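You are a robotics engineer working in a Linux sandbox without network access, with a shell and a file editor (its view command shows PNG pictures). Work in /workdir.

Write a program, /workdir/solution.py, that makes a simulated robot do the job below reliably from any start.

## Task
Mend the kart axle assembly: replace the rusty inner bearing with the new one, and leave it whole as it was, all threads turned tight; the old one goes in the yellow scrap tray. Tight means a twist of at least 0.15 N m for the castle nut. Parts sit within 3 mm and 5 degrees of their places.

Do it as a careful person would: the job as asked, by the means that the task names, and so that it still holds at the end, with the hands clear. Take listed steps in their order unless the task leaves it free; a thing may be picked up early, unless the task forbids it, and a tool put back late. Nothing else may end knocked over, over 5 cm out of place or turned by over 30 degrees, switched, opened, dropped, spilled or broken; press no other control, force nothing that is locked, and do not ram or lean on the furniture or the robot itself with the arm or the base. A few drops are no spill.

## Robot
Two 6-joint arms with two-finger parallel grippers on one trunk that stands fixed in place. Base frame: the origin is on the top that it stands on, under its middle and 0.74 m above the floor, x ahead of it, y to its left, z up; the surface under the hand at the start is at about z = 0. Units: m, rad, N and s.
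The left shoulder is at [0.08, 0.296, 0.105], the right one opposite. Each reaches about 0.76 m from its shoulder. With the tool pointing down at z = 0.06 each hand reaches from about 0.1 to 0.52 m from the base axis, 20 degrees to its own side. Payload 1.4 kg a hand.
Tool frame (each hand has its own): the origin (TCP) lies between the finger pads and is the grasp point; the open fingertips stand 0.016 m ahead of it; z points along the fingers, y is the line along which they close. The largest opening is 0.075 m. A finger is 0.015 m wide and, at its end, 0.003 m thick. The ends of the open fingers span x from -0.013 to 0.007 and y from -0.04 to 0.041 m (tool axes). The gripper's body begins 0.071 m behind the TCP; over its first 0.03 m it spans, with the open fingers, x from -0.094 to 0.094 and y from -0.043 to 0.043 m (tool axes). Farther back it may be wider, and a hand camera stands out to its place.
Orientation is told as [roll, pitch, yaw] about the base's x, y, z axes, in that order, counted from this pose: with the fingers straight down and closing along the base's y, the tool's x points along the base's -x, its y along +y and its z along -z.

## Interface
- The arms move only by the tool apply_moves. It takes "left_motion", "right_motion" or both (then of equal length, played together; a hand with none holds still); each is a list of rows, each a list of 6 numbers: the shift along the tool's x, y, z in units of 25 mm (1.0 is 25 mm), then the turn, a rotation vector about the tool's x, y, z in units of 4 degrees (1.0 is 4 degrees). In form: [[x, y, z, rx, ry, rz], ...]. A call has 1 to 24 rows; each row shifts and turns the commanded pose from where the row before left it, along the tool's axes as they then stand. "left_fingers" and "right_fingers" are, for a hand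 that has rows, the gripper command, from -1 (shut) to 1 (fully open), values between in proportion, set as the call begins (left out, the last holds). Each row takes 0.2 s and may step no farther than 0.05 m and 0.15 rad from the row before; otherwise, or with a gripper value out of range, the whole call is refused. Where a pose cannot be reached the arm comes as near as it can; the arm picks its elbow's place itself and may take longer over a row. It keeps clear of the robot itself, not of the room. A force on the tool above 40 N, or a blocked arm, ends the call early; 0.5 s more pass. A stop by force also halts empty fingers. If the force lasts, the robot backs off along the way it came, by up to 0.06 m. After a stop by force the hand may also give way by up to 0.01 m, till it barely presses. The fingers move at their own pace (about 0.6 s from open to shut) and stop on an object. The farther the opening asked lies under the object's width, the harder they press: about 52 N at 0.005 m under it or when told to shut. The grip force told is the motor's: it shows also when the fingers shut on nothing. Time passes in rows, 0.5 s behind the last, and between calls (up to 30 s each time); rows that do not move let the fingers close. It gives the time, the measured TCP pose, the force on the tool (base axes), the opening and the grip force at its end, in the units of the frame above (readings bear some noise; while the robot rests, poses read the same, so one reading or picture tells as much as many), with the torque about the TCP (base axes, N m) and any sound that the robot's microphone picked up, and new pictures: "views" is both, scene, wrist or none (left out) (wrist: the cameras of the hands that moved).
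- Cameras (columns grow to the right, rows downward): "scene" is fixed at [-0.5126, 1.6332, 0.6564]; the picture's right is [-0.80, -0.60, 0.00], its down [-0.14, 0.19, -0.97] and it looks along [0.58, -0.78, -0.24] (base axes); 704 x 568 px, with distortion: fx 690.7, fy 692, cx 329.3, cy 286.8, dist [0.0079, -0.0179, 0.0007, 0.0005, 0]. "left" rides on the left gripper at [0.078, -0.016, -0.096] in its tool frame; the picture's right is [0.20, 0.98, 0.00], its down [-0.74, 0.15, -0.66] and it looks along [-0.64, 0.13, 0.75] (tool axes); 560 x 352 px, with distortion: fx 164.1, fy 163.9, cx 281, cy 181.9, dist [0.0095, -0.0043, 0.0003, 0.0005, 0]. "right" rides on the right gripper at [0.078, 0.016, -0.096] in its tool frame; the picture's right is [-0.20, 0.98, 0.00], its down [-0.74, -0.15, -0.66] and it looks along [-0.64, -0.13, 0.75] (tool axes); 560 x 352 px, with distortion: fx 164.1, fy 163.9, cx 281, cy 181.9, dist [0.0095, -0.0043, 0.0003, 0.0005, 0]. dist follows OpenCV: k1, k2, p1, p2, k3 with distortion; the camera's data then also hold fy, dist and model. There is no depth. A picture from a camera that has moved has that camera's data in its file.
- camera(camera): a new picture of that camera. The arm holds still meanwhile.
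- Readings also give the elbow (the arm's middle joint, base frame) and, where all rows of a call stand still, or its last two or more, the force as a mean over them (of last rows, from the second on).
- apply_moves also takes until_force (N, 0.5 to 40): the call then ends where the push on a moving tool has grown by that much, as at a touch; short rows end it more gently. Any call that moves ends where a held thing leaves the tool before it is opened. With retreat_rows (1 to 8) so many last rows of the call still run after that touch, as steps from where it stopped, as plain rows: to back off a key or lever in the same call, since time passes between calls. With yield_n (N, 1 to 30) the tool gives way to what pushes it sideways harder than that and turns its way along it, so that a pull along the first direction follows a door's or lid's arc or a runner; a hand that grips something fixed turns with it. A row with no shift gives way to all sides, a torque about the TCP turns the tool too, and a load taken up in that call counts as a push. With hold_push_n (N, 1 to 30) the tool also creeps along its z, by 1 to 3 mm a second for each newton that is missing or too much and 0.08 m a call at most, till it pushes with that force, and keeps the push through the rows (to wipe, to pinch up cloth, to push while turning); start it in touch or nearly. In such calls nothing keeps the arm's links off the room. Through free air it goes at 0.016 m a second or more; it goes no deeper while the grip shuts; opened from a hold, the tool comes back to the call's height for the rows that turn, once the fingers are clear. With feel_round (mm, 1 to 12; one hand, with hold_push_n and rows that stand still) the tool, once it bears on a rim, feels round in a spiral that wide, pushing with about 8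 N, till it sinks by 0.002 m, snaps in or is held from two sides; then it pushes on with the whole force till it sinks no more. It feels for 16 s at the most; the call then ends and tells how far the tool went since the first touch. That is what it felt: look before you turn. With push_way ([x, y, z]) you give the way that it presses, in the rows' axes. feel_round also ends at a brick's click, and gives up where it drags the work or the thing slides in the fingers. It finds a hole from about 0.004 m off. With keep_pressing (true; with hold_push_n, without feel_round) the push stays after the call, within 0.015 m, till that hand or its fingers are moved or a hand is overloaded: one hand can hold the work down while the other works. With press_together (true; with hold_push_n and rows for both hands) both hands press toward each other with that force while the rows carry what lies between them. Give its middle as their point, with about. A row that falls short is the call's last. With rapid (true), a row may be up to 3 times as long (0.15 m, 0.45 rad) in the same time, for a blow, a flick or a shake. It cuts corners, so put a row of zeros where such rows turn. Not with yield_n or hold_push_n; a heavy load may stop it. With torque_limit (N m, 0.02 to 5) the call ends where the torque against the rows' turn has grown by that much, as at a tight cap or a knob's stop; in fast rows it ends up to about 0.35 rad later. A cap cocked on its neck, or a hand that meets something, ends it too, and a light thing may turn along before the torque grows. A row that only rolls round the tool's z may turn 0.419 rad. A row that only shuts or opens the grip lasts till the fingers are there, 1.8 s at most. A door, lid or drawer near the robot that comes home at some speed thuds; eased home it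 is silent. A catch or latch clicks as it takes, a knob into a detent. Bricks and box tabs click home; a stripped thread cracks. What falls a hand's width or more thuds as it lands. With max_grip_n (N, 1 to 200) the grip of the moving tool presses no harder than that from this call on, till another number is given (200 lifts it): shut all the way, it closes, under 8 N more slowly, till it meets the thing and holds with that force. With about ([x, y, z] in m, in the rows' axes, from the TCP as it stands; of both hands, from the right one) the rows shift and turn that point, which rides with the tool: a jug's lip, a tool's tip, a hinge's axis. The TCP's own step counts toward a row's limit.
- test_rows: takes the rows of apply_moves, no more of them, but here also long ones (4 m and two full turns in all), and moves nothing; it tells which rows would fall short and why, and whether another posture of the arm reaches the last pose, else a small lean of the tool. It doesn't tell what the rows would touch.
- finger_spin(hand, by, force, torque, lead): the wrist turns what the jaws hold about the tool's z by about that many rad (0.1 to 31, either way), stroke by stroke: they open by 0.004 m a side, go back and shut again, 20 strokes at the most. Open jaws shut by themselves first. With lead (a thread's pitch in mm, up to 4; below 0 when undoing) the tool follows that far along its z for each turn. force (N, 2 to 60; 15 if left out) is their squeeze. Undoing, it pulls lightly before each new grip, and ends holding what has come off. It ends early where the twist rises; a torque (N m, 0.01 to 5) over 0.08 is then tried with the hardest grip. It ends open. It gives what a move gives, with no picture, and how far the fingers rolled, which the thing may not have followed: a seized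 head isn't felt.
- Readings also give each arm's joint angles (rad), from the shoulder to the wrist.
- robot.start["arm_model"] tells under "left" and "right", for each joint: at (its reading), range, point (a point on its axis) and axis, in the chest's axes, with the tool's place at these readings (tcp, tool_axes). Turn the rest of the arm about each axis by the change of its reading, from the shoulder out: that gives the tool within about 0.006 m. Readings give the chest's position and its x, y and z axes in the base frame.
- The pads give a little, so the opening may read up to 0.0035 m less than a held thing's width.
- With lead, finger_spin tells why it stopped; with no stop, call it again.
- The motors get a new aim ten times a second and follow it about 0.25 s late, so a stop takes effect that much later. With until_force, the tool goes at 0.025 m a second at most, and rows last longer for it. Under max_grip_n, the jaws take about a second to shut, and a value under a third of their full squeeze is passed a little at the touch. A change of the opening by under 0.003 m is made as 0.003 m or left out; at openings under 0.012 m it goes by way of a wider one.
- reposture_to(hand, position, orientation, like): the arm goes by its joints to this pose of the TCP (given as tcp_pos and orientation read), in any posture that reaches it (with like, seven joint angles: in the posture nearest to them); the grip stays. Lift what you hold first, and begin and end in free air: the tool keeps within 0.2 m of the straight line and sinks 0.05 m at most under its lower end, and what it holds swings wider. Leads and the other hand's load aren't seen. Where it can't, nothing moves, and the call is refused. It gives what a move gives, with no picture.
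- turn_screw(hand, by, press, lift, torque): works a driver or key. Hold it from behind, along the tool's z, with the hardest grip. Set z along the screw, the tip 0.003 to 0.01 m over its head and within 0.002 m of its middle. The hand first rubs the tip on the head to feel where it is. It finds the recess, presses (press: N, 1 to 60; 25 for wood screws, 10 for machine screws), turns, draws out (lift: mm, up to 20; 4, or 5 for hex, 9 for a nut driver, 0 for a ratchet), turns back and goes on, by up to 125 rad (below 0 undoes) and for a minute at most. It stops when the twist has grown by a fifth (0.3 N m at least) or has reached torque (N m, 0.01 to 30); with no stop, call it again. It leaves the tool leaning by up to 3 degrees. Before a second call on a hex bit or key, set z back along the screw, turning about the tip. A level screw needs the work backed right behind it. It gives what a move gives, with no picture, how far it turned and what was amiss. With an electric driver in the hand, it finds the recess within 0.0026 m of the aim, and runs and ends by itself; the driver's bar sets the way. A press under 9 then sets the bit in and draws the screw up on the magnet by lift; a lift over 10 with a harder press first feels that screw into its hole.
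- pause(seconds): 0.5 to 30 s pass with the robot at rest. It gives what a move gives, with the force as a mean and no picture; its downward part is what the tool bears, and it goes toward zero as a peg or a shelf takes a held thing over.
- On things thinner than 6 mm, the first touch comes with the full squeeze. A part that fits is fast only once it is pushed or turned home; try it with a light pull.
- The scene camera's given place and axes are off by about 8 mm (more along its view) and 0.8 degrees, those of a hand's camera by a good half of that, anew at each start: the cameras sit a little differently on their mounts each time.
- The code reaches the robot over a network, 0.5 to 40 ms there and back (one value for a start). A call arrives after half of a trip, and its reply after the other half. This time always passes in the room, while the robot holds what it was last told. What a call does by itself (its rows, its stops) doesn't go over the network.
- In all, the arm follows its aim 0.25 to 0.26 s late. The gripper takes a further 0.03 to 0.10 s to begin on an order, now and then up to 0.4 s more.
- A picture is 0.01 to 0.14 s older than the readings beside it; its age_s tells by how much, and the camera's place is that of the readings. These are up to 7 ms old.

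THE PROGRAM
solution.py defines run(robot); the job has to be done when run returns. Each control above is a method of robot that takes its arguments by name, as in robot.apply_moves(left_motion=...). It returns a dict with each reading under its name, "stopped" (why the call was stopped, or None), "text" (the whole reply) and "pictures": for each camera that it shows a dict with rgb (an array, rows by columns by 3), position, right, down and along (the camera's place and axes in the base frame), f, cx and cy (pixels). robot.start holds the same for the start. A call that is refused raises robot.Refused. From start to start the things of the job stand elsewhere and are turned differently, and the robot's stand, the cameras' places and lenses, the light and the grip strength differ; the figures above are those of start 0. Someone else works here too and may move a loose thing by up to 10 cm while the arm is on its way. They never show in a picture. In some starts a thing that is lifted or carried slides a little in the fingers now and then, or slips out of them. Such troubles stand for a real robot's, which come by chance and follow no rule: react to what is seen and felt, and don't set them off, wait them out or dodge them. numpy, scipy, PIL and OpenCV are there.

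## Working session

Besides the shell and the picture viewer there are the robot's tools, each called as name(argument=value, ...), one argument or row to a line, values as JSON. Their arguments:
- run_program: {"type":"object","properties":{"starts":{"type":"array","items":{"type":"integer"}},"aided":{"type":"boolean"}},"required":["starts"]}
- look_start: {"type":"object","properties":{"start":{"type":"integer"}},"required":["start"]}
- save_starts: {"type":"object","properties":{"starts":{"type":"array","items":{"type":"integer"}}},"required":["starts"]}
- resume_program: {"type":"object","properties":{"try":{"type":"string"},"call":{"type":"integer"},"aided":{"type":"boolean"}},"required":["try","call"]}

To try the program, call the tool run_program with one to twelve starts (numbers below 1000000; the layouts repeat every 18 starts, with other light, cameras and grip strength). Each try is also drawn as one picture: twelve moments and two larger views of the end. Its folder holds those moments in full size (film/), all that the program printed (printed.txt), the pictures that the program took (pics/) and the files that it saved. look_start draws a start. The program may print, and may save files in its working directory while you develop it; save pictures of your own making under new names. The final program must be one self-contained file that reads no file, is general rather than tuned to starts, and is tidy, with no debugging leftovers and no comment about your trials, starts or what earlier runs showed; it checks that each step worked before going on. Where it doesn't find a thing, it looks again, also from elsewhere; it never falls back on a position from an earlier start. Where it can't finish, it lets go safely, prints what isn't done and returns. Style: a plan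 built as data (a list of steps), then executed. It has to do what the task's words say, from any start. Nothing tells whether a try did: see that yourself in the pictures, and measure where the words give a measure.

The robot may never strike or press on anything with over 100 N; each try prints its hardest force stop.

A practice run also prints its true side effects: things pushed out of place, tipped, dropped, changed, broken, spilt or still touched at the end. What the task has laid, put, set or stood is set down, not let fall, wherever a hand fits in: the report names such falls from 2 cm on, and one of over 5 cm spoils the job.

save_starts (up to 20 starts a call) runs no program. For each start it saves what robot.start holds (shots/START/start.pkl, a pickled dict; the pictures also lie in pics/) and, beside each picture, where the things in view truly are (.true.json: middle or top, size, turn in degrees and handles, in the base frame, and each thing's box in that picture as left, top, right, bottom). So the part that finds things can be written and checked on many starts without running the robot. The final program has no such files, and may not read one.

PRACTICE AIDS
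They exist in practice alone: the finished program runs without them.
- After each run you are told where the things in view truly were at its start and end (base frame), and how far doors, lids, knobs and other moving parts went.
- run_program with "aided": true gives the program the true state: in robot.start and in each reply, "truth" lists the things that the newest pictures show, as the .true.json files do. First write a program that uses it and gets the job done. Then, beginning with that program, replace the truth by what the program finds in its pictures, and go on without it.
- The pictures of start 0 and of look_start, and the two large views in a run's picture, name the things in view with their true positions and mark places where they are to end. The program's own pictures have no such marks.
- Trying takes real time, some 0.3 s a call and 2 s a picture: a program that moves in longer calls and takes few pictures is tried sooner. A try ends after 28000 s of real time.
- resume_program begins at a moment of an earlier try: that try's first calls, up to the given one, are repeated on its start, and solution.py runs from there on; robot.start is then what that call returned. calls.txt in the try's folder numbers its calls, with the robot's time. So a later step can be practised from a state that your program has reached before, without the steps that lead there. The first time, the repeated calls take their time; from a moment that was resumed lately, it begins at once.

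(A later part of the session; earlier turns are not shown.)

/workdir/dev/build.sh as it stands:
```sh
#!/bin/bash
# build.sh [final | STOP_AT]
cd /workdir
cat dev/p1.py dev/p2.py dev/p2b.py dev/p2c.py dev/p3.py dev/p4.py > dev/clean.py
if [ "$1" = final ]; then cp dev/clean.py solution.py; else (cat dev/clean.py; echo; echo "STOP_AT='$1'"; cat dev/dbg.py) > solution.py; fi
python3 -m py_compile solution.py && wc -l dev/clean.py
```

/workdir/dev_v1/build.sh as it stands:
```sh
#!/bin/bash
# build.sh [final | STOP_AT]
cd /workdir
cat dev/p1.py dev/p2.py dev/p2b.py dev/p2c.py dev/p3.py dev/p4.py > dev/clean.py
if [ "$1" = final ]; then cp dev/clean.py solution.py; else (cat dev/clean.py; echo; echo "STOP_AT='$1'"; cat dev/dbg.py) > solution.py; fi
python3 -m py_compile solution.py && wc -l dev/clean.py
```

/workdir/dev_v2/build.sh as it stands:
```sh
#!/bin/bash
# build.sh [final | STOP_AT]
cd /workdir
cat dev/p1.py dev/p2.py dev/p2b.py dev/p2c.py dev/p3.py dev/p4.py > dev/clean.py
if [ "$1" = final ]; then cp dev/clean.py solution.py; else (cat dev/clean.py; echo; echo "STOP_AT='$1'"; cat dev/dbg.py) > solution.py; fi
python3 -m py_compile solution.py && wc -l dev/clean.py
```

```bash
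cd /workdir; dev/build.sh final; sed -n 1,420p solution.py
```

```text
1772 dev/clean.py
"""Replaces the rusty inner bearing of a kart axle assembly.

Each hand is measured against the axle's base plate with its own camera, and all places are in that plate's frame.
PLAN, at the end, lists the steps. A step that goes wrong is begun again, after a search for any part that was lost.
"""
import math
from collections import defaultdict
from contextlib import suppress
from dataclasses import dataclass, replace
from functools import cached_property
from itertools import product

import cv2
import numpy as np
from scipy.ndimage import binary_opening, distance_transform_edt, gaussian_filter1d, maximum_filter1d
from scipy.spatial.transform import Rotation

ORIGIN = np.zeros(3)
UP = np.array([0.0, 0.0, 1.0])
FLAT = np.eye(3)[:2]
DOWN = np.diag([-1.0, 1.0, -1.0])
JOINTS = [0, 1, 3, 4, 5, 6]
OPEN = 0.075
TIP = 0.016


class Mishap(Exception):
    """A step went wrong."""


class Lost(Mishap):
    """A part is not to be had at the place where it was last known to be."""

    def __init__(self, part, place):
        super().__init__(f"the {part.name} is lost or out of reach")
        self.part, self.place = part, place


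# ---------------------------------------------------------------- geometry

def spin(vector):
    return cv2.Rodrigues(np.asarray(vector, float))[0]


def turn_of(matrix):
    return Rotation.from_matrix(matrix).as_rotvec()


def heading(yaw):
    return np.array([math.cos(yaw), math.sin(yaw), 0.0])


def bearing(vector):
    return math.atan2(vector[1], vector[0])


def circle(radius, z, count):
    angles = np.arange(count) * 2 * math.pi / count
    return np.c_[radius * np.cos(angles), radius * np.sin(angles), np.full(count, z)]


def at(xy, z):
    return np.array([xy[0], xy[1], z])


def unit(vectors):
    return vectors / (np.linalg.norm(vectors, axis=-1, keepdims=True) + 1e-12)


def aim(yaw, lean=0.0):
    """Tool axes with level jaws and the fingers leaning from straight down toward the heading yaw."""
    return spin([0, 0, yaw]) @ spin([0, -lean, 0]) @ DOWN


def attitude(pose):
    """The yaw and the lean of a tool's pose."""
    yaw = math.atan2(-pose.R[0, 1], pose.R[1, 1])
    return yaw, math.atan2(pose.R[:, 2] @ heading(yaw), -pose.R[2, 2])


def overlap(points, drums, margin):
    """How far points have to rise to clear upright drums (x, y, radius, bottom, top)."""
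    drums = np.array(drums)
    near = np.linalg.norm(points[:, None, :2] - drums[:, :2], axis=2) < drums[:, 2] + margin
    return np.max(near * (drums[:, 4] + margin - points[:, 2:]), initial=0.0)


class Pose:
    """A rigid transform."""

    def __init__(self, p=(0, 0, 0), R=None):
        self.p = np.array(p, float)
        self.R = np.eye(3) if R is None else R

    def __mul__(self, other):
        return Pose(self.p + self.R @ other.p, self.R @ other.R)

    def __call__(self, points):
        return self.p + np.asarray(points) @ self.R.T

    def inverse(self):
        return Pose(-self.R.T @ self.p, self.R.T)

    def shifted(self, step):
        return Pose(self.p + step, self.R)

    def nudged(self, x):
        return Pose(self.p + x[:3], spin(x[3:6]) @ self.R)

    def minus(self, other):
        return np.r_[self.p - other.p, turn_of(self.R @ other.R.T)]


class Chain:
    """Kinematics of one arm, as its motors read it."""

    def __init__(self, start, side):
        model, chest = start["arm_model"][side], np.array(start["chest position"])
        self.rest = np.array(model["at"])[JOINTS]
        self.limits = np.array(model["range"])[JOINTS]
        self.points = np.array(model["point"])[JOINTS] + chest
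        self.axes = unit(np.array(model["axis"])[JOINTS])
        self.tool = Pose(model["tcp"] + chest, Rotation.from_matrix(np.transpose(model["tool_axes"])).as_matrix())

    def forward(self, q):
        """The tool's pose, and a point and the direction of each joint's axis."""
        frame, points, axes = Pose(), [], []
        for point, axis, angle in zip(self.points, self.axes, q - self.rest):
            points.append(frame(point))
            axes.append(frame.R @ axis)
            R = spin(axis * angle)
            frame = frame * Pose(point - R @ point, R)
        return frame * self.tool, np.array(points), np.array(axes)

    def solve(self, pose):
        """Joint angles for a pose, and the room left to the nearest limit (below 0: out of reach)."""
        flat = pose.p - self.points[0]
        q = np.array([math.atan2(flat[1], flat[0]) * self.axes[0, 2], 0.3, 1.6, 1.1, 1.57, 0.0])
        for _ in range(40):
            tool, points, axes = self.forward(q)
            error = pose.minus(tool) * [1, 1, 1, 0.3, 0.3, 0.3]
            if np.abs(error).max() < 2e-5:
                room = np.minimum(q - self.limits[:, 0], self.limits[:, 1] - q)
                return q, min(room.min(), q[2] - 0.45)
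            jac = np.vstack([np.cross(axes, tool.p - points).T, 0.3 * axes.T])
            step = np.linalg.solve(jac.T @ jac + 1e-5 * np.eye(6), jac.T @ error)
            q = q + step * min(1.0, 0.5 / np.abs(step).max())
        return q, -1.0


# ---------------------------------------------------------------- pictures

# Ranges of the three tones of View.tones.
COLOURS = {"grey": [(-0.25, -0.06), (0.07, 0.28), (-1.0, 2)], "black": [(-0.22, 0.02), (-0.04, 0.25), (-4, -0.35)],
           "red": [(0.22, 2), (-0.06, 0.4), (-4, 0.3)], "blue": [(-2, -0.15), (0.28, 3), (-4, 1)],
           "brass": [(-0.1, 0.36), (-3, -0.25), (-4, 1)], "rust": [(0.08, 1), (-0.7, -0.02), (-4, -0.5)],
           "yellow": [(-0.1, 0.3), (-3, -0.42), (-4, 1)], "wood": [(-0.06, 0.09), (-0.14, 0.07), (-1.0, 0.6)]}


class View:
    """A picture with its lens and the pose of its camera."""

    def __init__(self, picture):
        self.image = np.asarray(picture["rgb"], np.float32)
        axes = np.transpose([picture["right"], picture["down"], picture["along"]])
        self.pose = Pose(picture["position"], Rotation.from_matrix(axes).as_matrix())
        self.K = np.array([[picture["f"], 0, picture["cx"]], [0, picture.get("fy", picture["f"]), picture["cy"]], [0, 0, 1.0]])
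        self.dist = np.array(picture.get("dist", np.zeros(5)), float)
        self.blocked = np.zeros(self.image.shape[:2], np.uint8)
        self.known_slopes = {}

    @cached_property
    def tones(self):
        """Per pixel the logarithms of red over green, blue over green and green, each less that of the table."""
        red, green, blue = np.moveaxis(np.log(cv2.GaussianBlur(self.image, (0, 0), 0.6) + 8), -1, 0)
        tones = np.dstack([red - green, blue - green, green])
        wood = (red - blue > 0.1) & (red - blue < 0.7) & (np.abs(red + blue - 2 * green) < 0.2) & (green > np.median(green) - 0.3)
        return tones - np.median(tones[wood | ~wood.any()], axis=0)

    def coloured(self, colour):
        """The mask of one of the COLOURS."""
        low, high = np.transpose(COLOURS[colour])
        return (((self.tones > low) & (self.tones < high)).all(2) & (self.blocked == 0)).astype(np.float32)

    def slopes(self, weights):
        """Products of the tones' slopes (uu, uv, vv), summed with these weights."""
        if weights not in self.known_slopes:
            du, dv = np.gradient(self.tones * np.float32(weights), axis=(1, 0))
            self.known_slopes[weights] = np.dstack([(du * du).sum(2), (du * dv).sum(2), (dv * dv).sum(2)])
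        return self.known_slopes[weights]

    def project(self, points, pose=None):
        pose = pose or self.pose
        local = (np.asarray(points) - pose.p) @ pose.R
        x, y = np.moveaxis(local[..., :2] / np.maximum(local[..., 2:], 1e-3), -1, 0)
        k1, k2, p1, p2, k3 = self.dist
        r2 = np.minimum(x * x + y * y, 5.0)
        gain = 1 + r2 * (k1 + r2 * (k2 + r2 * k3))
        u = x * gain + 2 * p1 * x * y + p2 * (r2 + 2 * x * x)
        v = y * gain + p1 * (r2 + 2 * y * y) + 2 * p2 * x * y
        return np.stack([u * self.K[0, 0] + self.K[0, 2], v * self.K[1, 1] + self.K[1, 2]], -1)

    def rays(self, pixels):
        flat = cv2.undistortPoints(np.asarray(pixels, float).reshape(-1, 1, 2), self.K, self.dist).reshape(-1, 2)
        return unit(np.c_[flat, np.ones(len(flat))] @ self.pose.R.T)

    def on_level(self, pixels, z):
        rays = self.rays(pixels)
        return self.pose.p + rays * ((z - self.pose.p[2]) / np.minimum(rays[:, 2], -1e-3))[:, None]

    def sample(self, image, pixels):
        grid = np.asarray(pixels, np.float32)
        return cv2.remap(image, grid[..., 0], grid[..., 1], cv2.INTER_LINEAR, borderMode=cv2.BORDER_REPLICATE)

    def shows(self, pixels):
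        """Which pixels lie in the picture and are not covered by the hand or its load."""
        size = np.array(self.image.shape[1::-1])
        u, v = np.moveaxis(np.clip(np.round(pixels), 0, size - 1).astype(int), -1, 0)
        return ((pixels > 3) & (pixels < size - 4)).all(-1) & (self.blocked[v, u] == 0)

    def block(self, points, pose=None, margin=3):
        """Marks the outline of a convex body as covered."""
        hull = cv2.convexHull(np.clip(self.project(points, pose), -2000, 2000).round().astype(np.int32))
        cv2.fillConvexPoly(self.blocked, hull, 1)
        cv2.polylines(self.blocked, [hull], True, 1, 2 * margin)

    def normals(self, points, tangents, pose=None):
        pixels = self.project(points, pose)
        along = unit(self.project(points + tangents * 1e-4, pose) - pixels)
        return pixels, along[..., ::-1] * [1, -1]

    def edges(self, points, tangents, colours, reach, pose=None):
        """Seeks each model point's edge along its normal; colours weigh the change (all zero: any change)."""
        pixels, normals = self.normals(points, tangents, pose)
        steps = np.arange(-reach - 3, reach + 3.01, 0.5)
        line = pixels[:, None] + normals[:, None] * steps[:, None]
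        along = normals[:, None, ::-1] * [1, -1]
        profile = sum(self.sample(self.image, line + k * along) for k in (-1, 0, 1)) / 3
        slope = 2 * gaussian_filter1d(profile, 1.4, axis=1, order=1)
        colours = np.broadcast_to(colours, (len(points), 3))
        change = np.where(colours.any(1)[:, None], (slope * colours[:, None]).sum(2), np.linalg.norm(slope, axis=2) / 1.7)
        peak = (change[:, 6:-6] * np.exp(-0.5 * (steps[6:-6] / reach) ** 2)).argmax(1) + 6
        row = np.arange(len(points))
        for _ in range(2):
            peak += (change[row, peak + 1] > change[row, peak]).astype(int) - (change[row, peak - 1] > change[row, peak])
        before, top, after = change[row, peak - 1], change[row, peak], change[row, peak + 1]
        offset = steps[peak] + 0.25 * (before - after) / np.minimum(before - 2 * top + after, -1e-6)
        strength = top * ((top >= before) & (top >= after) & self.shows(pixels))
        return pixels + normals * np.clip(offset, -reach - 2, reach + 2)[:, None], normals, strength

    def best_shift(self, points, tangents, colours, reach, pose=None, blur=2.0):
        """The shift of the whole outline, in pixels, that lays it best on the picture's edges."""
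        pixels, normals = self.normals(points, tangents, pose)
        smooth = cv2.GaussianBlur(self.image, (0, 0), blur)
        slopes = [np.pad(g * (self.blocked == 0)[..., None], ((2 * reach,) * 2, (2 * reach,) * 2, (0, 0)))
                  for g in np.gradient(smooth, axis=(1, 0))]
        score = np.zeros((2 * reach + 1,) * 2)
        for (u, v), normal, colour in zip(pixels.round().astype(int) + reach, normals, np.broadcast_to(colours, (len(points), 3))):
            du, dv = (s[max(v, 0):v + 2 * reach + 1, max(u, 0):u + 2 * reach + 1] for s in slopes)
            if min(u, v) >= 0 and du.shape[:2] == score.shape:
                score += np.clip((du * normal[0] + dv * normal[1]) @ colour, -5, 6)
        return np.array(np.unravel_index(score.argmax(), score.shape))[::-1] - reach


def hidden(eye, points, drums, pad=0.002):
    """Which points lie behind one of the drums."""
    result = np.zeros(len(points), bool)
    sight = eye - points
    rise = np.where(np.abs(sight[:, 2]) < 1e-9, 1e-9, sight[:, 2])
    for x, y, radius, bottom, top in drums:
        a, b = (bottom - pad - points[:, 2]) / rise, (top + pad - points[:, 2]) / rise
        first, last = np.maximum(np.minimum(a, b), 0), np.minimum(np.maximum(a, b), 1)
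        offset = points[:, :2] - [x, y]
        nearest = -(offset * sight[:, :2]).sum(1) / ((sight[:, :2] ** 2).sum(1) + 1e-12)
        nearest = np.clip(nearest, first, np.maximum(first, last))
        result |= (last > first) & (np.linalg.norm(offset + sight[:, :2] * nearest[:, None], axis=1) < radius + pad)
    return result


def settle(misfit, x, spread, width, rounds=4):
    """Robust least squares of pixel misfits, with a prior on x about zero (spread: its covariance)."""
    prior = np.linalg.inv(spread)
    for _ in range(rounds):
        residual = misfit(x)
        jac = np.transpose([(misfit(x + 1e-5 * step) - residual) / 1e-5 for step in np.eye(len(x))]).reshape(-1, len(x))
        weight = 1 / (1 + (residual / width) ** 2) / max(width, 0.5) ** 2
        information, pull = jac.T @ (jac * weight[:, None]), -jac.T @ (weight * residual)
        goal = information @ x + pull
        x = np.linalg.solve(information + prior, goal)
    return x, information, goal


# ---------------------------------------------------------------- known shapes

PLATE_HALF, PLATE_BOTTOM, PLATE_TOP = 0.0614, 0.0027, 0.0073
FLANGE_RADIUS, FLANGE_BOTTOM, FLANGE_TOP, STUD_CIRCLE = 0.05, 0.0466, 0.0497, 0.037
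AXLE_TIP, THREAD, PITCH = 0.125, 0.009, 0.0015
AXLE = [(0, 0, 0.021, 0, 0.036), (0, 0, 0.01, 0.036, AXLE_TIP)]
TO_WOOD, FROM_RED, TO_LIGHT, ANY = (1, 0, -0.5), (-1, 1.25, 0), (0.34, 0.33, 0.33), (0, 0, 0)

# A finger's corners in tool axes, y counted outward from its pad.
FINGER = np.array([[-0.0599, 0.0032, -0.045], [-0.0066, 0, 0.0144], [0.0065, 0, 0.016], [0.0065, 0.0026, 0.016],
                   [0.0065, 0.0074, -0.0107], [0.0065, 0.0206, -0.042], [0.0065, 0.003, -0.062], [0.0065, 0.026, -0.062],
                   [-0.06, 0.024, -0.062]])
FINGER_EDGES = [(0, 1, 14), (1, 2, 2), (2, 3, 1), (3, 4, 8), (4, 5, 10)]
PALM = np.mgrid[-0.07:0.011:2j, -0.075:0.075:2j, -0.1:-0.054:2j].reshape(3, -1).T
RAIL = np.mgrid[-0.06:0.011:5j, -0.055:0.055:7j, -0.07:-0.058:2j].reshape(3, -1).T
BODY = np.mgrid[-0.094:0.094:11j, -0.043:0.043:6j, -0.1:-0.071:2j].reshape(3, -1).T
CAMERA = np.mgrid[0.06:0.1:3j, -0.04:0.04:5j, -0.13:-0.085:3j].reshape(3, -1).T


def finger(sign, width):
    return (FINGER + [0, width / 2, 0]) * [1, sign, 1]


def grasp(point, tips, yaw, lean):
    """The tool's pose with its pads over a point and the fingertips at a height."""
    rise = TIP * math.cos(lean) + (0.0065 if lean > 0 else -0.009) * math.sin(lean)
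    return Pose(at(point, tips + rise) - heading(yaw) * (0.013 * math.sin(lean) - 0.002), aim(yaw, lean))


def hand_points(pose, width):
    """Points all over the gripper."""
    edges = [np.linspace(*finger(sign, width)[[a, b]], 7) for sign in (-1, 1) for a, b in ((0, 1), (2, 6), (3, 5), (5, 7), (7, 8))]
    return pose(np.vstack(edges + [RAIL, BODY, CAMERA]))


def finger_outline(width, eye):
    points, tangents = [], []
    for sign in (-1, 1):
        corners = finger(sign, width)
        inner_face_seen = sign * eye[1] < width / 2 - 0.005
        for a, b, count in FINGER_EDGES[0 if inner_face_seen else 2:]:
            points += [corners[a] + (corners[b] - corners[a]) * u for u in np.linspace(0, 1, count + 2)[1:-1]]
            tangents += [sign * unit(corners[b] - corners[a])] * count
    return np.array(points), np.array(tangents)


def stand_outline(eye, turn, drums, with_flange):
    """The visible outline of the base plate and, while the hub is on, of its flange."""
    points, tangents = [], []
    for side in range(4):
        out, along = heading(turn + side * math.pi / 2), heading(turn + (side + 1) * math.pi / 2)
        z = PLATE_BOTTOM if eye @ out > PLATE_HALF else PLATE_TOP
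        points += [(out + along * u) * PLATE_HALF + UP * z for u in np.linspace(-0.92, 0.92, 24)]
        tangents += [-along] * 24
    colours = [TO_WOOD] * len(points)
    seen = ~hidden(eye, np.array(points), drums, 0.004)
    if with_flange:
        ring = [heading(a) for a in np.linspace(0, 2 * math.pi, 60, endpoint=False)]
        rim = [out * FLANGE_RADIUS + UP * (FLANGE_BOTTOM if eye @ out > FLANGE_RADIUS else FLANGE_TOP) for out in ring]
        seen = np.r_[seen, ~hidden(eye, np.array(rim), [d for d in drums if d[2] < 0.04])]
        points, tangents, colours = points + rim, tangents + [np.cross(out, UP) for out in ring], colours + [FROM_RED] * 60
    return np.array(points)[seen], np.array(tangents)[seen], np.array(colours)[seen]


# ---------------------------------------------------------------- calibration

class Calibration:
    """Where an arm truly is in the frame of the axle's base plate, learnt from its camera's pictures.

    The unknowns are joint offsets, the camera's seat, the arm's foot, the tool's seat, sag, and the play of the first joint.
    """

    OFFSET, SEAT, FOOT, TOOL, SAG, PLAY = slice(0, 6), slice(6, 12), slice(12, 18), slice(18, 21), slice(21, 24), 24
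    SPREAD = np.r_[[0.04] * 6, [0.006] * 3, [0.007] * 3, 0.025, 0.025, 0.012, 0.008, 0.008, 0.05, [0.0015] * 3, [0.02, 0.03, 0.02], 0.0005]
    MEAN = np.r_[np.zeros(21), 0.006, 0.018, 0.0, -0.0021]
    LOOSE = np.radians([0.08, 0.05, 0.05, 0.06, 0.08, 0.1])

    def __init__(self, chain, origin):
        self.chain, self.origin = chain, Pose(origin)
        self.x = self.MEAN.copy()
        self.covariance = np.diag(self.SPREAD ** 2)
        self.seat_fit = np.zeros((6, 6)), np.zeros(6)
        self.sightings = []

    def frames(self, q, play, x=None, slack=0.0):
        """The map from the read tool pose to the true one, and the joints' true axes."""
        x = self.x if x is None else x
        read, points, _ = self.chain.forward(q)
        lever = (read.p - 0.1 * read.R[:, 2] - points[1:4])[:, :2] @ unit((points[3] - points[0])[:2])
        angles = q + x[self.OFFSET] + slack
        angles[1:4] += x[self.SAG] * (lever - [0.25, 0.25, 0.0]) / 0.25
        angles[0] += x[self.PLAY] * play
        true, points, axes = self.chain.forward(angles)
        foot = self.origin * Pose(self.chain.points[0] + x[self.FOOT][:3], spin(x[self.FOOT][3:])) * Pose(-self.chain.points[0])
        return foot * true * Pose(x[self.TOOL]) * read.inverse(), foot(points), axes @ foot.R.T

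    def seat(self, given, x=None):
        """The camera's true pose in tool axes."""
        return given.nudged((self.x if x is None else x)[self.SEAT])

    def camera(self, shot, x=None):
        """The camera's pose for a picture and how it moves with each joint."""
        mapping, points, axes = self.frames(shot["q"], shot["play"], x)
        pose = mapping * shot["tool"] * self.seat(shot["seat"], x)
        return pose, np.vstack([np.cross(axes, pose.p - points).T, axes.T])

    def linearised(self, shot):
        pose, by_joint = self.camera(shot)
        by_x = np.transpose([self.camera(shot, self.x + 1e-5 * step)[0].minus(pose) / 1e-5 for step in np.eye(len(self.x))])
        return pose, by_x, by_joint

    def expect(self, shot):
        pose, by_x, by_joint = self.linearised(shot)
        return pose, by_x @ self.covariance @ by_x.T + (by_joint * self.LOOSE ** 2) @ by_joint.T

    def learn(self, shot=None):
        """Takes in a measured camera pose; returns the joint slack that this picture alone calls for."""
        if shot:
            self.sightings.append(shot)
        slack = np.zeros(6)
        early = len(self.sightings) <= 8
        for _ in range(2 if early else 1):
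            information = np.diag(self.SPREAD ** -2.0)
            goal = information @ self.MEAN
            information[self.SEAT, self.SEAT] += self.seat_fit[0]
            goal[self.SEAT] += self.seat_fit[1]
            for seen in self.sightings:
                if early or "terms" not in seen:
```

```bash
cd /workdir; sed -n 420,960p solution.py
```

```text
                if early or "terms" not in seen:
                    pose, by_x, by_joint = self.linearised(seen)
                    loose = (by_joint * self.LOOSE ** 2) @ by_joint.T
                    damp = np.linalg.inv(np.eye(6) + seen["information"] @ loose)
                    pull = damp @ (seen["goal"] - seen["information"] @ (pose.minus(seen["about"]) - by_x @ self.x))
                    seen["terms"] = by_x, by_joint, damp @ seen["information"], pull
                by_x, _, weight, pull = seen["terms"]
                information += by_x.T @ weight @ by_x
                goal += by_x.T @ pull
            self.covariance = np.linalg.inv(information)
            self.x = self.covariance @ goal
        if shot:
            by_x, by_joint, weight, pull = shot["terms"]
            slack = self.LOOSE ** 2 * (by_joint.T @ (pull - weight @ by_x @ self.x))
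        return slack


def without_last(information, goal, spread):
    """Drops the last unknown, the blur's widening of edges, from a fit."""
    share = information[:-1, -1] / (information[-1, -1] + spread ** -2)
    return information[:-1, :-1] - np.outer(share, information[-1, :-1]), goal[:-1] - share * goal[-1]


def fit_seat(shots):
    """Fits the camera's seat to the fingers' outline in pictures (view, given seat, opening)."""
    view, given, width = shots[0]
    spread = np.diag(np.r_[Calibration.SPREAD[Calibration.SEAT], 0.2] ** 2)
    best = None
    for depth in (-0.01, 0.0, 0.01):
        pose = given.shifted(given.R[:, 2] * depth)
        shift = view.best_shift(*finger_outline(width, pose.p), np.array(TO_LIGHT), 24, pose)
        x = np.r_[pose.p - given.p - given.R[:, :2] @ shift * 0.115 / view.K[0, 0], np.zeros(4)]
        for reach in (6, 4, 3, 2, 2):
            found = []
            for picture, seat, opening in shots:
                points, tangents = finger_outline(opening, seat.p + x[:3])
                pixels, normals, strength = picture.edges(points, tangents, TO_LIGHT, reach, seat.nudged(x))
                found.append((picture, seat, points[strength > 4], pixels[strength > 4], normals[strength > 4], len(points)))

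            def misfit(x):
                return np.concatenate([((v.project(p, s.nudged(x)) - m) * n).sum(1) + 0.25 + x[6] for v, s, p, m, n, _ in found])

            x, information, goal = settle(misfit, x, spread, 0.2 * reach)
        share = (np.abs(misfit(x)) < 0.6).sum() / sum(f[-1] for f in found)
        if best is None or share > best[0]:
            best = share, without_last(information, goal, 0.2)
    return best


def fit_stand(view, expected, spread, outline):
    """Fits the camera's pose to the base plate; gives the share of the outline that was found, and the fit."""
    x = np.zeros(7)
    jac = np.transpose([(view.project(UP * 0.02, expected.nudged(1e-5 * s)) - view.project(UP * 0.02, expected)) / 1e-5 for s in np.eye(6)])
    doubt = math.sqrt(np.trace(jac @ spread @ jac.T))
    if doubt > 2 and len(outline(expected.p)[0]):
        shift = view.best_shift(*outline(expected.p), int(min(50, 6 + 3 * doubt)), expected)
        x[:6] = spread @ jac.T @ np.linalg.solve(jac @ spread @ jac.T, shift)
    prior = np.diag(np.r_[np.full(3, 0.0005), np.full(3, 0.001), 0.15] ** 2)
    prior[:6, :6] += spread
    for reach in (8, 5, 3, 2, 2) if doubt > 2 else (4, 2, 2):
        pose = expected.nudged(x)
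        points, tangents, colours = outline(pose.p)
        count = view.shows(view.project(points, pose)).sum() if len(points) else 0
        if count < 20:
            return 0.0, None
        pixels, normals, strength = view.edges(points, tangents, colours, reach, pose)
        points, pixels, normals = (a[strength > 3.5] for a in (points, pixels, normals))

        def misfit(x):
            return ((view.project(points, expected.nudged(x)) - pixels) * normals).sum(1) + 0.25 + x[6]

        x, information, goal = settle(misfit, x, prior, 0.18 * reach)
    return (np.abs(misfit(x)) < 0.6).sum() / count, without_last(information, goal, 0.15)


# ---------------------------------------------------------------- the parts

@dataclass(eq=False)
class Part:
    """A round part. Lengths are in m, heights count from its bottom."""

    name: str
    steps: list     # (radius, bottom, top) of each step of its outside
    rings: list     # radii of further circles on its top
    colour: str
    patch: tuple    # (radius, height) of a circle that shows this colour
    seat: float     # height of its bottom on the axle
    hold: float     # height of the fingertips that hold it
    width: float    # what the opening reads then
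    gap: float      # opening with which the fingers come and go
    least: float    # agreement with a picture from which it counts as found
    lean: float = 0.3
    weights: tuple = (1, 1, 0.8)    # of the tones whose edges outline it

    @property
    def radius(self):
        return max(step[0] for step in self.steps)

    @property
    def height(self):
        return self.steps[-1][2]

    def drums(self, p):
        return [(p[0], p[1], radius, p[2] + bottom, p[2] + top) for radius, bottom, top in self.steps]

    def on_side(self):
        """The poses in which it can lie on its side over the origin."""
        along_x = Pose((-self.height / 2, 0, self.radius), spin([0, math.pi / 2, 0]))
        rolls = len(self.steps) == 1 and self.height > 1.5 * self.radius
        return [Pose(R=spin(UP * yaw)) * along_x for yaw in np.radians(np.arange(0, 180, 6)) if rolls]

    def outline(self, eye):
        """Points and tangents of the edges that show from an eye in the part's own frame."""
        points, tangents = [], []
        for radius, z in [(s[0], z) for s in self.steps for z in s[1:]] + [(r, self.height) for r in self.rings]:
            out = circle(1.0, 0.0, int(12 + 1000 * radius))
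            points.append(out * radius + UP * z)
            tangents.append(np.cross(UP, out))
        for radius, bottom, top in self.steps:
            for sign in (-1, 1):
                angle = bearing(eye) + sign * math.acos(min(1.0, radius / math.hypot(*eye[:2])))
                z = np.arange(bottom + 0.002, top - 0.001, 0.004)
                points.append(heading(angle) * radius + z[:, None] * UP)
                tangents.append(np.tile(UP, (len(z), 1)))
        points, tangents = np.vstack(points), np.vstack(tangents)
        seen = ~hidden(eye, points, self.drums((0, 0, 0)), -0.0004)
        return points[seen], tangents[seen]


CAP = Part("dust cap", [(0.0253, 0, 0.047)], [], "grey", (0.014, 0.049), 0.085, 0.018, 0.0503, OPEN, 0.55, weights=(2, 2, 0.8))
NUT = Part("castle nut", [(0.0127, 0, 0.0138)], [], "brass", (0.008, 0.008), 0.111, 0.002, 0.023, 0.04, 0.55, weights=(1, 2, 0.2))
COLLAR = Part("collar", [(0.0127, 0, 0.009)], [0.008], "black", (0.0103, 0.009), 0.101, 0.001, 0.024, 0.034, 0.68)
OUTER = Part("outer bearing", [(0.0162, 0, 0.008), (0.02, 0.008, 0.016)], [0.016, 0.0107, 0.0076], "black", (0.0133, 0.016), 0.085, 0.0105, 0.038, 0.054, 0.58)
HUB = Part("hub", [(0.05, 0.0086, 0.0117), (0.026, 0.0117, 0.047), (0.023, 0.047, 0.055)], [0.017], "red", (0.045, 0.012), 0.038, 0.034, 0.0506, 0.062, 0.55)
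SPACER = Part("spacer", [(0.0126, 0, 0.0365)], [0.0102], "brass", (0.006, 0.018), 0.048, 0.021, 0.0239, 0.056, 0.68)
OLD = Part("rusty bearing", [(0.021, 0, 0.012)], [0.019, 0.0127, 0.0102], "rust", (0.019, 0.007), 0.036, 0.0025, 0.04, 0.056, 0.55, lean=0.5)
NEW = Part("new bearing", [(0.021, 0, 0.012)], [0.0188, 0.0124], "blue", (0.0156, 0.012), 0.036, 0.001, 0.04, 0.056, 0.6, lean=0.5)


def agreement(view, part, pose, shifts, softness, covers=()):
    """How well the picture's edges agree with a part's outline at a pose, for each of several shifts (1 at best)."""
    points, tangents = part.outline(pose.inverse()(view.pose.p))
    points, tangents = pose(points), tangents @ pose.R.T
    pixels, normals = view.normals(points, tangents)
    keep = view.shows(pixels) & ~hidden(view.pose.p, points, covers, 0.001)
    if keep.sum() < max(12, 0.3 * len(keep)):
        return np.zeros(len(shifts))
    xx, xy, yy = np.moveaxis(view.sample(view.slopes(part.weights), view.project(points[keep] + shifts[:, None])), -1, 0)
    u, v = normals[keep].T
    across = xx * u * u + 2 * xy * u * v + yy * v * v
    return ((2 * across - xx - yy) / np.sqrt((xx + yy + 1e-6) * (xx + yy + softness ** 2))).mean(1)


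def lattice(reach, step, *axes):
    """Shifts on a grid along some axes."""
    line = np.arange(-round(reach / step), round(reach / step) + 1) * step
    return np.stack(np.meshgrid(*[line] * len(axes)), -1).reshape(-1, len(axes)) @ np.array(axes, float)


def fit_part(view, part, pose, reach, axes, covers=()):
    """Shifts a part along some axes to where the picture shows it; gives its pose and the agreement there."""
    for span, step, softness in ((reach, 0.001, 0.04), (0.0015, 0.00025, 0.15)):
        shifts = lattice(span, step, *axes)
        pose = pose.shifted(shifts[agreement(view, part, pose, shifts, softness, covers).argmax()])
    return pose, agreement(view, part, pose, np.zeros((1, 3)), 0.04, covers)[0]


# ---------------------------------------------------------------- finding things

TRAY_AREA, TRAY_FLOOR, TRAY_TOP = 0.012, 0.004, 0.028
CELL = 0.002
PLAN_VIEW = lattice(0.45, CELL, *FLAT).reshape(451, 451, 3)


def from_above(view, colour, z, covers=()):
    """A level grid about the camera, and where on it the picture shows a colour."""
    points = PLAN_VIEW + at(view.pose.p, z)
    pixels = view.project(points)
    mask = view.sample(view.coloured(colour), pixels) * view.shows(pixels)
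    mask[mask > 0] *= ~hidden(view.pose.p, points[mask > 0], covers, 0.004)
    return points, mask


def candidates(view, part, bottom, covers=()):
    """Places where a part's colour shows in a patch of its size, best first."""
    points, mask = from_above(view, part.colour, bottom + part.patch[1], covers)
    size = round((1.6 * part.radius + 0.005) / CELL)
    distance = np.hypot(*np.mgrid[-size - 1:size + 2, -size - 1:size + 2])
    inner, outer = (np.maximum(0, 1 - np.abs(distance - radius)) for radius in (part.patch[0] / CELL, size))
    share = cv2.filter2D(mask, -1, inner / inner.sum() - outer / outer.sum())
    share[(np.linalg.norm(points - view.pose.p, axis=2) > 0.5) | (np.linalg.norm(points, axis=2) > 0.45)] = 0
    peaks = []
    while len(peaks) < 5 and share.max() > 0.22:
        row, column = np.unravel_index(share.argmax(), share.shape)
        peaks.append(at(points[row, column], 0.0))
        cv2.circle(share, (int(column), int(row)), size // 2, 0, -1)
    return peaks


def colour_share(view, part, pose):
    return view.sample(view.coloured(part.colour), view.project(pose(circle(*part.patch, 24)))[None]).mean()


def find_part(view, part, covers, heaps, hint, postures, ground):
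    """Where a part rests, clear of other things, and its axis; places near the hint count for more."""
    best, found = 0.0, None
    for guess, posture in product(candidates(view, part, 0.0, covers) + ([] if hint is None else [hint]), postures):
        pose, score = fit_part(view, part, ground(part, guess) * posture, 0.012, FLAT, covers)
        place, axis = (pose * posture.inverse()).p, pose.R[:, 2]
        if hint is not None:
            score += max(0.0, 0.1 - np.linalg.norm(place - hint))
        clear = overlap(place[None], AXLE + heaps, 0.02) < 0.1 and overlap(place[None], covers, 0.002) < 0.01
        if (score > max(best, part.least if axis[2] > 0.5 else 0.64) and clear
                and np.linalg.norm(place) > part.radius + 0.018 and colour_share(view, part, Pose(place)) > 0.2):
            best, found = score, (place, axis)
    return found


def shows_on_axle(view, part, seat):
    shaft = [] if part in (NUT, CAP) else [(0, 0, 0.006, OLD.seat, AXLE_TIP)]
    pose, score = fit_part(view, part, Pose(seat), 0.002, FLAT, shaft)
    return score + colour_share(view, part, pose) > 1.0


def find_studs(views, covers):
    """The bearing of the hub's four studs, which show against its red flange."""
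    points = np.vstack([circle(STUD_CIRCLE, FLANGE_TOP + z, 720) for z in (0.004, 0.009, 0.014)])
    pale = seen = 0
    for view in views:
        pixels = view.project(points)
        backed = np.linalg.norm(view.on_level(pixels, FLANGE_TOP)[:, :2], axis=1) < FLANGE_RADIUS - 0.002
        clear = backed & view.shows(pixels) & ~hidden(view.pose.p, points, [drum for drum in covers if drum[2] < STUD_CIRCLE])
        pale += ((1 - view.sample(view.coloured("red"), pixels[None])[0]) * clear).reshape(-1, 180).sum(0)
        seen += clear.reshape(-1, 180).sum(0)
    return gaussian_filter1d(pale / np.maximum(seen, 1), 10, mode="wrap").argmax() * math.tau / 720


def find_tray(view, covers):
    """The share of the yellow tray that the picture shows, and the corners of that piece."""
    inside = True
    for z in (0.002, TRAY_TOP):
        points, mask = from_above(view, "yellow", z, covers)
        mask = np.uint8((mask > 0.5) & (np.linalg.norm(points, axis=2) < 0.45))
        count, labels, stats, _ = cv2.connectedComponentsWithStats(cv2.morphologyEx(mask, cv2.MORPH_CLOSE, np.ones((5, 5))))
        if count < 2:
            return 0.0, None
        patch = np.uint8(labels == 1 + stats[1:, cv2.CC_STAT_AREA].argmax())
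        inside &= cv2.fillConvexPoly(patch, cv2.convexHull(cv2.findNonZero(patch)), 1) > 0
    if not inside.any():
        return 0.0, None
    corners = cv2.boxPoints(cv2.minAreaRect(np.float32(points[inside][:, :2])))
    return inside.sum() * CELL ** 2 / TRAY_AREA, np.c_[corners, np.zeros(4)]


# ---------------------------------------------------------------- one hand

BIAS_LIMIT = np.array([0.012, 0.012, 0.025, 0.07, 0.07, 0.07])
# Leans with which a toppled part is taken up and set down again.
TIPPING_LEANS = (0.6, -0.75)


@dataclass
class Load:
    """A part between the fingers."""

    part: Part
    offset: np.ndarray  # of the point under its middle, in tool axes
    yaw: float          # of the tool as it gripped
    lean: float         # with which the tool sets it down
    tilt: int = 0       # quarter turns by which it then is from upright, its top toward the wrist
    askew: bool = False     # whether it may sit in the fingers at any angle
    balked: bool = False    # whether it was stopped on the way down to the table

    @property
    def is_ready(self):
        return self.tilt == 0 and self.lean > -0.2 and not self.askew

    def tool(self, point, yaw):
        """The tool's pose that sets the part on a point."""
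        axes = aim(yaw, self.lean)
        return Pose(point - axes @ self.offset, axes)

    def tipped(self):
        """The load as the tool sets it down leaning far back: a quarter turn nearer to upright, from where a flat part rolls on."""
        tall, wide = np.roll([self.part.height / 2, self.part.radius], self.tilt)
        lean, middle = TIPPING_LEANS[1], self.offset + tall * aim(0.0, self.lean)[2]
        offset = middle - (tall * math.cos(self.lean - lean) + wide * math.sin(self.lean - lean)) * aim(0.0, lean)[2]
        return replace(self, offset=offset, lean=lean, tilt=self.tilt - 1 if self.part.on_side() else 0)

    def points(self, pose):
        rings = [circle(radius, z, 20) for radius in (self.part.radius, self.part.radius / 2) for z in (0.0, self.part.height)]
        return pose(self.offset) + np.vstack(rings)


class Hand:
    """Moves one arm to true poses in the frame of the axle's base plate."""

    def __init__(self, robot, side):
        self.robot, self.side, self.reply = robot, side, robot.start
        self.inward = 1 if side == "right" else -1
        self.chain = Chain(robot.start, side)
        self.q = np.array(self.reading("joint angles"))[JOINTS]
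        self.command, self.bias = self.read_pose(), np.zeros(6)
        self.given_seat = self.command.inverse() * View(robot.start["pictures"][side]).pose
        self.load, self.snapped = None, False
        self.spurned = []   # poses that were tried in vain
        self.turned = defaultdict(float)    # how far it has turned each part about the upright
        self.forget(ORIGIN)

    def forget(self, origin):
        """Begins the calibration anew, with the robot's origin about at this place."""
        self.calibration = Calibration(self.chain, origin)
        self.play, self.slack = 0.0, np.zeros(6)
        self.seat_known = self.calibrated = False

    # Where it is and where it can go

    def reading(self, name):
        return self.reply[f"{self.side}_{name}"]

    @property
    def width(self):
        return self.reading("gripper_width")

    def read_pose(self):
        return Pose(self.reading("tcp_pos"), Rotation.from_euler("xyz", self.reading("orientation")).as_matrix() @ DOWN)

    def correction(self, q):
        return self.calibration.frames(q, self.play, slack=self.slack)[0]

    def pose(self):
        return self.correction(self.q) * self.read_pose()

    def lag(self):
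        """How far the tool is above its command; it presses down with about 0.85 N for each mm."""
        return self.read_pose().p[2] - self.command.p[2]

    def presses(self, lag):
        """Whether the tool is held up by this much; unless the force shows it too, friction is allowed for."""
        return self.lag() > lag + (0.0 if self.reading("force")[2] > 3.5 else 0.01)

    def foot(self):
        return at(self.calibration.frames(self.q, 0.0)[1][0], 0.0)

    def radial(self, point):
        return bearing(point - self.foot())

    def polar(self, pose):
        """A pose as distance and bearing from the arm's foot, height, yaw from that bearing, and lean."""
        yaw, lean = attitude(pose)
        radial = self.radial(pose.p)
        return np.array([math.hypot(*(pose.p - self.foot())[:2]), radial, pose.p[2], math.remainder(yaw - radial, math.tau), lean])

    def posed(self, distance, radial, z, turn, lean):
        return Pose(at(self.foot() + distance * heading(radial), z), aim(radial + turn, lean))

    def as_read(self, pose):
        """What the motors read when the tool truly is at a pose, and the room that the joints then have."""
        q = self.q
        for _ in range(3):
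            read = self.correction(q).inverse() * pose
            q, room = self.chain.solve(read)
            if room == -1.0:
                break
        return read, room

    def reaches(self, *poses):
        return all(self.as_read(pose)[1] >= 0.04 for pose in poses)

    def stretched(self, pose):
        """The pose with as much more or less lean as the arm needs to reach it."""
        yaw, lean = attitude(pose)
        leans = lean + np.r_[0:0.5:0.05, -0.05:-0.5:-0.05]
        return next(filter(self.reaches, (Pose(pose.p, aim(yaw, lean)) for lean in leans)), pose)

    def is_allowed(self, *poses):
        """Whether the robot would go through these poses without coming too near itself; a refusal is kept in mind."""
        reads = [self.command] + [self.as_read(pose)[0] for pose in poses]
        steps = [before.inverse() * after for before, after in zip(reads, reads[1:])]
        rows = [np.r_[step.p / 0.025, np.degrees(turn_of(step.R)) / 4].tolist() for step in steps]
        refused = "fall short" in self.robot.test_rows(**{f"{self.side}_motion": rows})["text"]
        if refused:
            self.spurned.append(poses[-1])
        return not refused

    def has_spurned(self, pose):
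        return any(np.abs(pose.minus(tried) * [1, 1, 1, 0.1, 0.1, 0.1]).max() < 0.008 for tried in self.spurned)

    def load_place(self):
        return self.pose()(self.load.offset)

    def bulk(self, pose, width):
        points = hand_points(pose, width)
        return np.vstack([points, self.load.points(pose)]) if self.load else points

    # Moving

    def call(self, control, **arguments):
        self.reply = {**self.reply, **getattr(self.robot, control)(**arguments)}
        q = np.array(self.reading("joint angles"))[JOINTS]
        self.play = float(np.clip(self.play + (q[0] - self.q[0]) / 0.002, -1, 1))
        self.slack = self.slack * math.exp(-np.abs(q - self.q).max() / 0.3)
        self.q = q
        self.snapped |= any(line.startswith("heard") and "snap" in line for line in self.reply["text"].splitlines())
        return self.reply

    def rows_to(self, goal, step):
        """Rows from the commanded pose to a goal; they lie on the robot's grid of 0.1 mm and 0.01 degrees."""
        start, rows = self.command, []
        whole = turn_of(start.R.T @ goal.R)
        count = max(1, math.ceil(np.linalg.norm(goal.p - start.p) / step), math.ceil(np.linalg.norm(whole) / min(5 * step, 0.147)))
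        for share in np.arange(1, count + 1) / count:
            shift = np.round((start.p + share * (goal.p - start.p) - self.command.p) @ self.command.R, 4)
            turn = np.round(np.degrees(turn_of(self.command.R.T @ start.R @ spin(share * whole))), 2)
            self.command = self.command * Pose(shift, spin(np.radians(turn)))
            rows.append(np.r_[shift / 0.025, turn / 4].tolist())
        return rows

    def play_rows(self, rows, opening=None, **options):
        """Runs rows; tells whether they ran to their end."""
        if opening is not None:
            options[f"{self.side}_fingers"] = float(np.clip(2 * opening / OPEN - 1, -1, 1))
        for first in range(0, len(rows), 24):
            reply = self.call("apply_moves", **{f"{self.side}_motion": rows[first:first + 24]}, **options)
            cut_short = reply["stopped"] or "out of reach" in reply["text"]
            if cut_short:
                self.command = self.read_pose()
            if self.load and self.width < 0.7 * self.load.part.width:
                self.command, place = self.read_pose(), self.load_place()
                raise Lost(self.let_go(), place)
            if cut_short:
                return False
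        return True

    def move(self, *poses, step=0.03, **options):
        goals = [self.as_read(pose)[0].nudged(self.bias) for pose in poses]
        return self.play_rows([row for goal in goals for row in self.rows_to(goal, step)], **options)

    def trim(self, pose, tolerance=0.0006, tries=8):
        """Works off what friction and sag leave between the tool and the pose that it was sent to."""
        for _ in range(tries):
            error = pose.minus(self.pose())
            if np.linalg.norm(error[:3]) < tolerance and np.linalg.norm(error[3:]) < 15 * tolerance:
                break
            self.bias = np.clip(self.bias + 0.8 * error, -BIAS_LIMIT, BIAS_LIMIT)
            self.move(pose, step=0.01)

    def go(self, pose, tolerance=0.0006, tries=8):
        if not self.move(pose, step=0.01):
            raise Mishap("the arm was stopped")
        self.trim(pose, tolerance, tries)

    def lower(self, goal, press=0.008):
        """Sinks to a pose in short legs, or till it presses on something or snaps home; gives the height that is left."""
        left = asked = self.pose().p[2] - goal.p[2]
        tilt = self.bias[3:].copy()
        while left > 0.0005:
            leg = min(0.006, left + 0.001)
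            asked -= leg
            moved = self.move(goal.shifted(UP * asked), step=0.0035)
            error = goal.minus(self.pose())
            sunk, left = left + error[2], -error[2]
            self.bias[:2] = np.clip(self.bias[:2] + 0.5 * error[:2], -0.007, 0.007)
            if not moved or self.snapped or (self.presses(press) and sunk < leg / 2):
                self.bias[2:] = 0.0, *tilt
                self.move(goal.shifted(UP * left))
                return left
            if self.presses(0.01):
                self.bias[3:] = np.clip(self.bias[3:] + 0.8 * error[3:], -0.12, 0.12)
        self.bias[2] += asked
        return left

    def feel_round(self, point, yaw):
        """Presses the load lightly on what has stopped it at a point and slides it in a spiral; tells whether it sank."""
        for turns in np.arange(1, 73).reshape(3, 24) / 8:
            self.move(*(self.load.tool(point + heading(math.tau * turn) * (0.003 + 0.0011 * turn) - UP * 0.005, yaw) for turn in turns))
            place = self.load_place()
            if place[2] < point[2] - 0.002:
                break
        self.move(self.load.tool(place, yaw))
        return place[2] < point[2] - 0.002

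    def rise(self, height, step=0.015):
        self.play_rows(self.rows_to(self.as_read(self.pose().shifted(UP * height))[0].nudged(self.bias), step))

    def set_fingers(self, opening):
        self.play_rows([[0.0] * 6], opening=opening, max_grip_n=200)

    def take(self, part, point, askew=False):
        """Shuts the fingers on a part that stands on a point."""
        self.set_fingers(0.0)
        excess = self.width - part.width
        if not -0.002 < excess < (0.6 * part.height if askew else 0.004):
            self.set_fingers(part.gap)
            raise Lost(part, point) if excess < 0 else Mishap(f"the fingers did not close on the {part.name}")
        self.load = Load(part, self.pose().inverse()(point) * [1, 0, 1], *attitude(self.pose()), askew=askew)

    def let_go(self):
        load, self.load = self.load, None
        self.turned[load.part] += math.remainder(attitude(self.pose())[0] - load.yaw, math.tau)
        self.set_fingers(load.part.gap)
        return load.part

    # Seeing

    def picture(self):
        """A picture with the camera's expected pose, and the hand and its load masked out."""
        view = View(self.call("camera", camera=self.side)["pictures"][self.side])
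        view.shot = {"q": self.q, "play": self.play, "seat": self.given_seat, "tool": self.read_pose()}
        self.place(view)
        for body in (finger(-1, self.width), finger(1, self.width), PALM):
            view.block(body, self.calibration.seat(self.given_seat))
        if self.load:
            view.block(self.load.points(self.pose()))
        return view

    def place(self, view):
        view.pose = self.correction(self.q) * view.shot["tool"] * self.calibration.seat(self.given_seat)

    def learn_seat(self):
        """Finds how the camera sits on the hand from the fingers' outline."""
        shots = []
        for opening in (OPEN, 0.025, 0.05):
            self.set_fingers(opening)
            view = self.picture()
            view.blocked[:] = 0
            shots.append((view, self.given_seat, self.width))
        self.set_fingers(OPEN)
        share, fit = fit_seat(shots)
        self.seat_known = share > 0.5
        if self.seat_known:
            self.calibration.seat_fit = fit
            self.calibration.learn()

    def sight(self, view, outline):
        """Corrects the calibration and the view's pose by the base plate; tells whether that was seen."""
        expected, spread = self.calibration.expect(view.shot)
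        share, fit = fit_stand(view, expected, spread, outline)
        if share > 0.6:
            self.slack = self.calibration.learn(dict(view.shot, about=expected, information=fit[0], goal=fit[1]))
            self.place(view)
```

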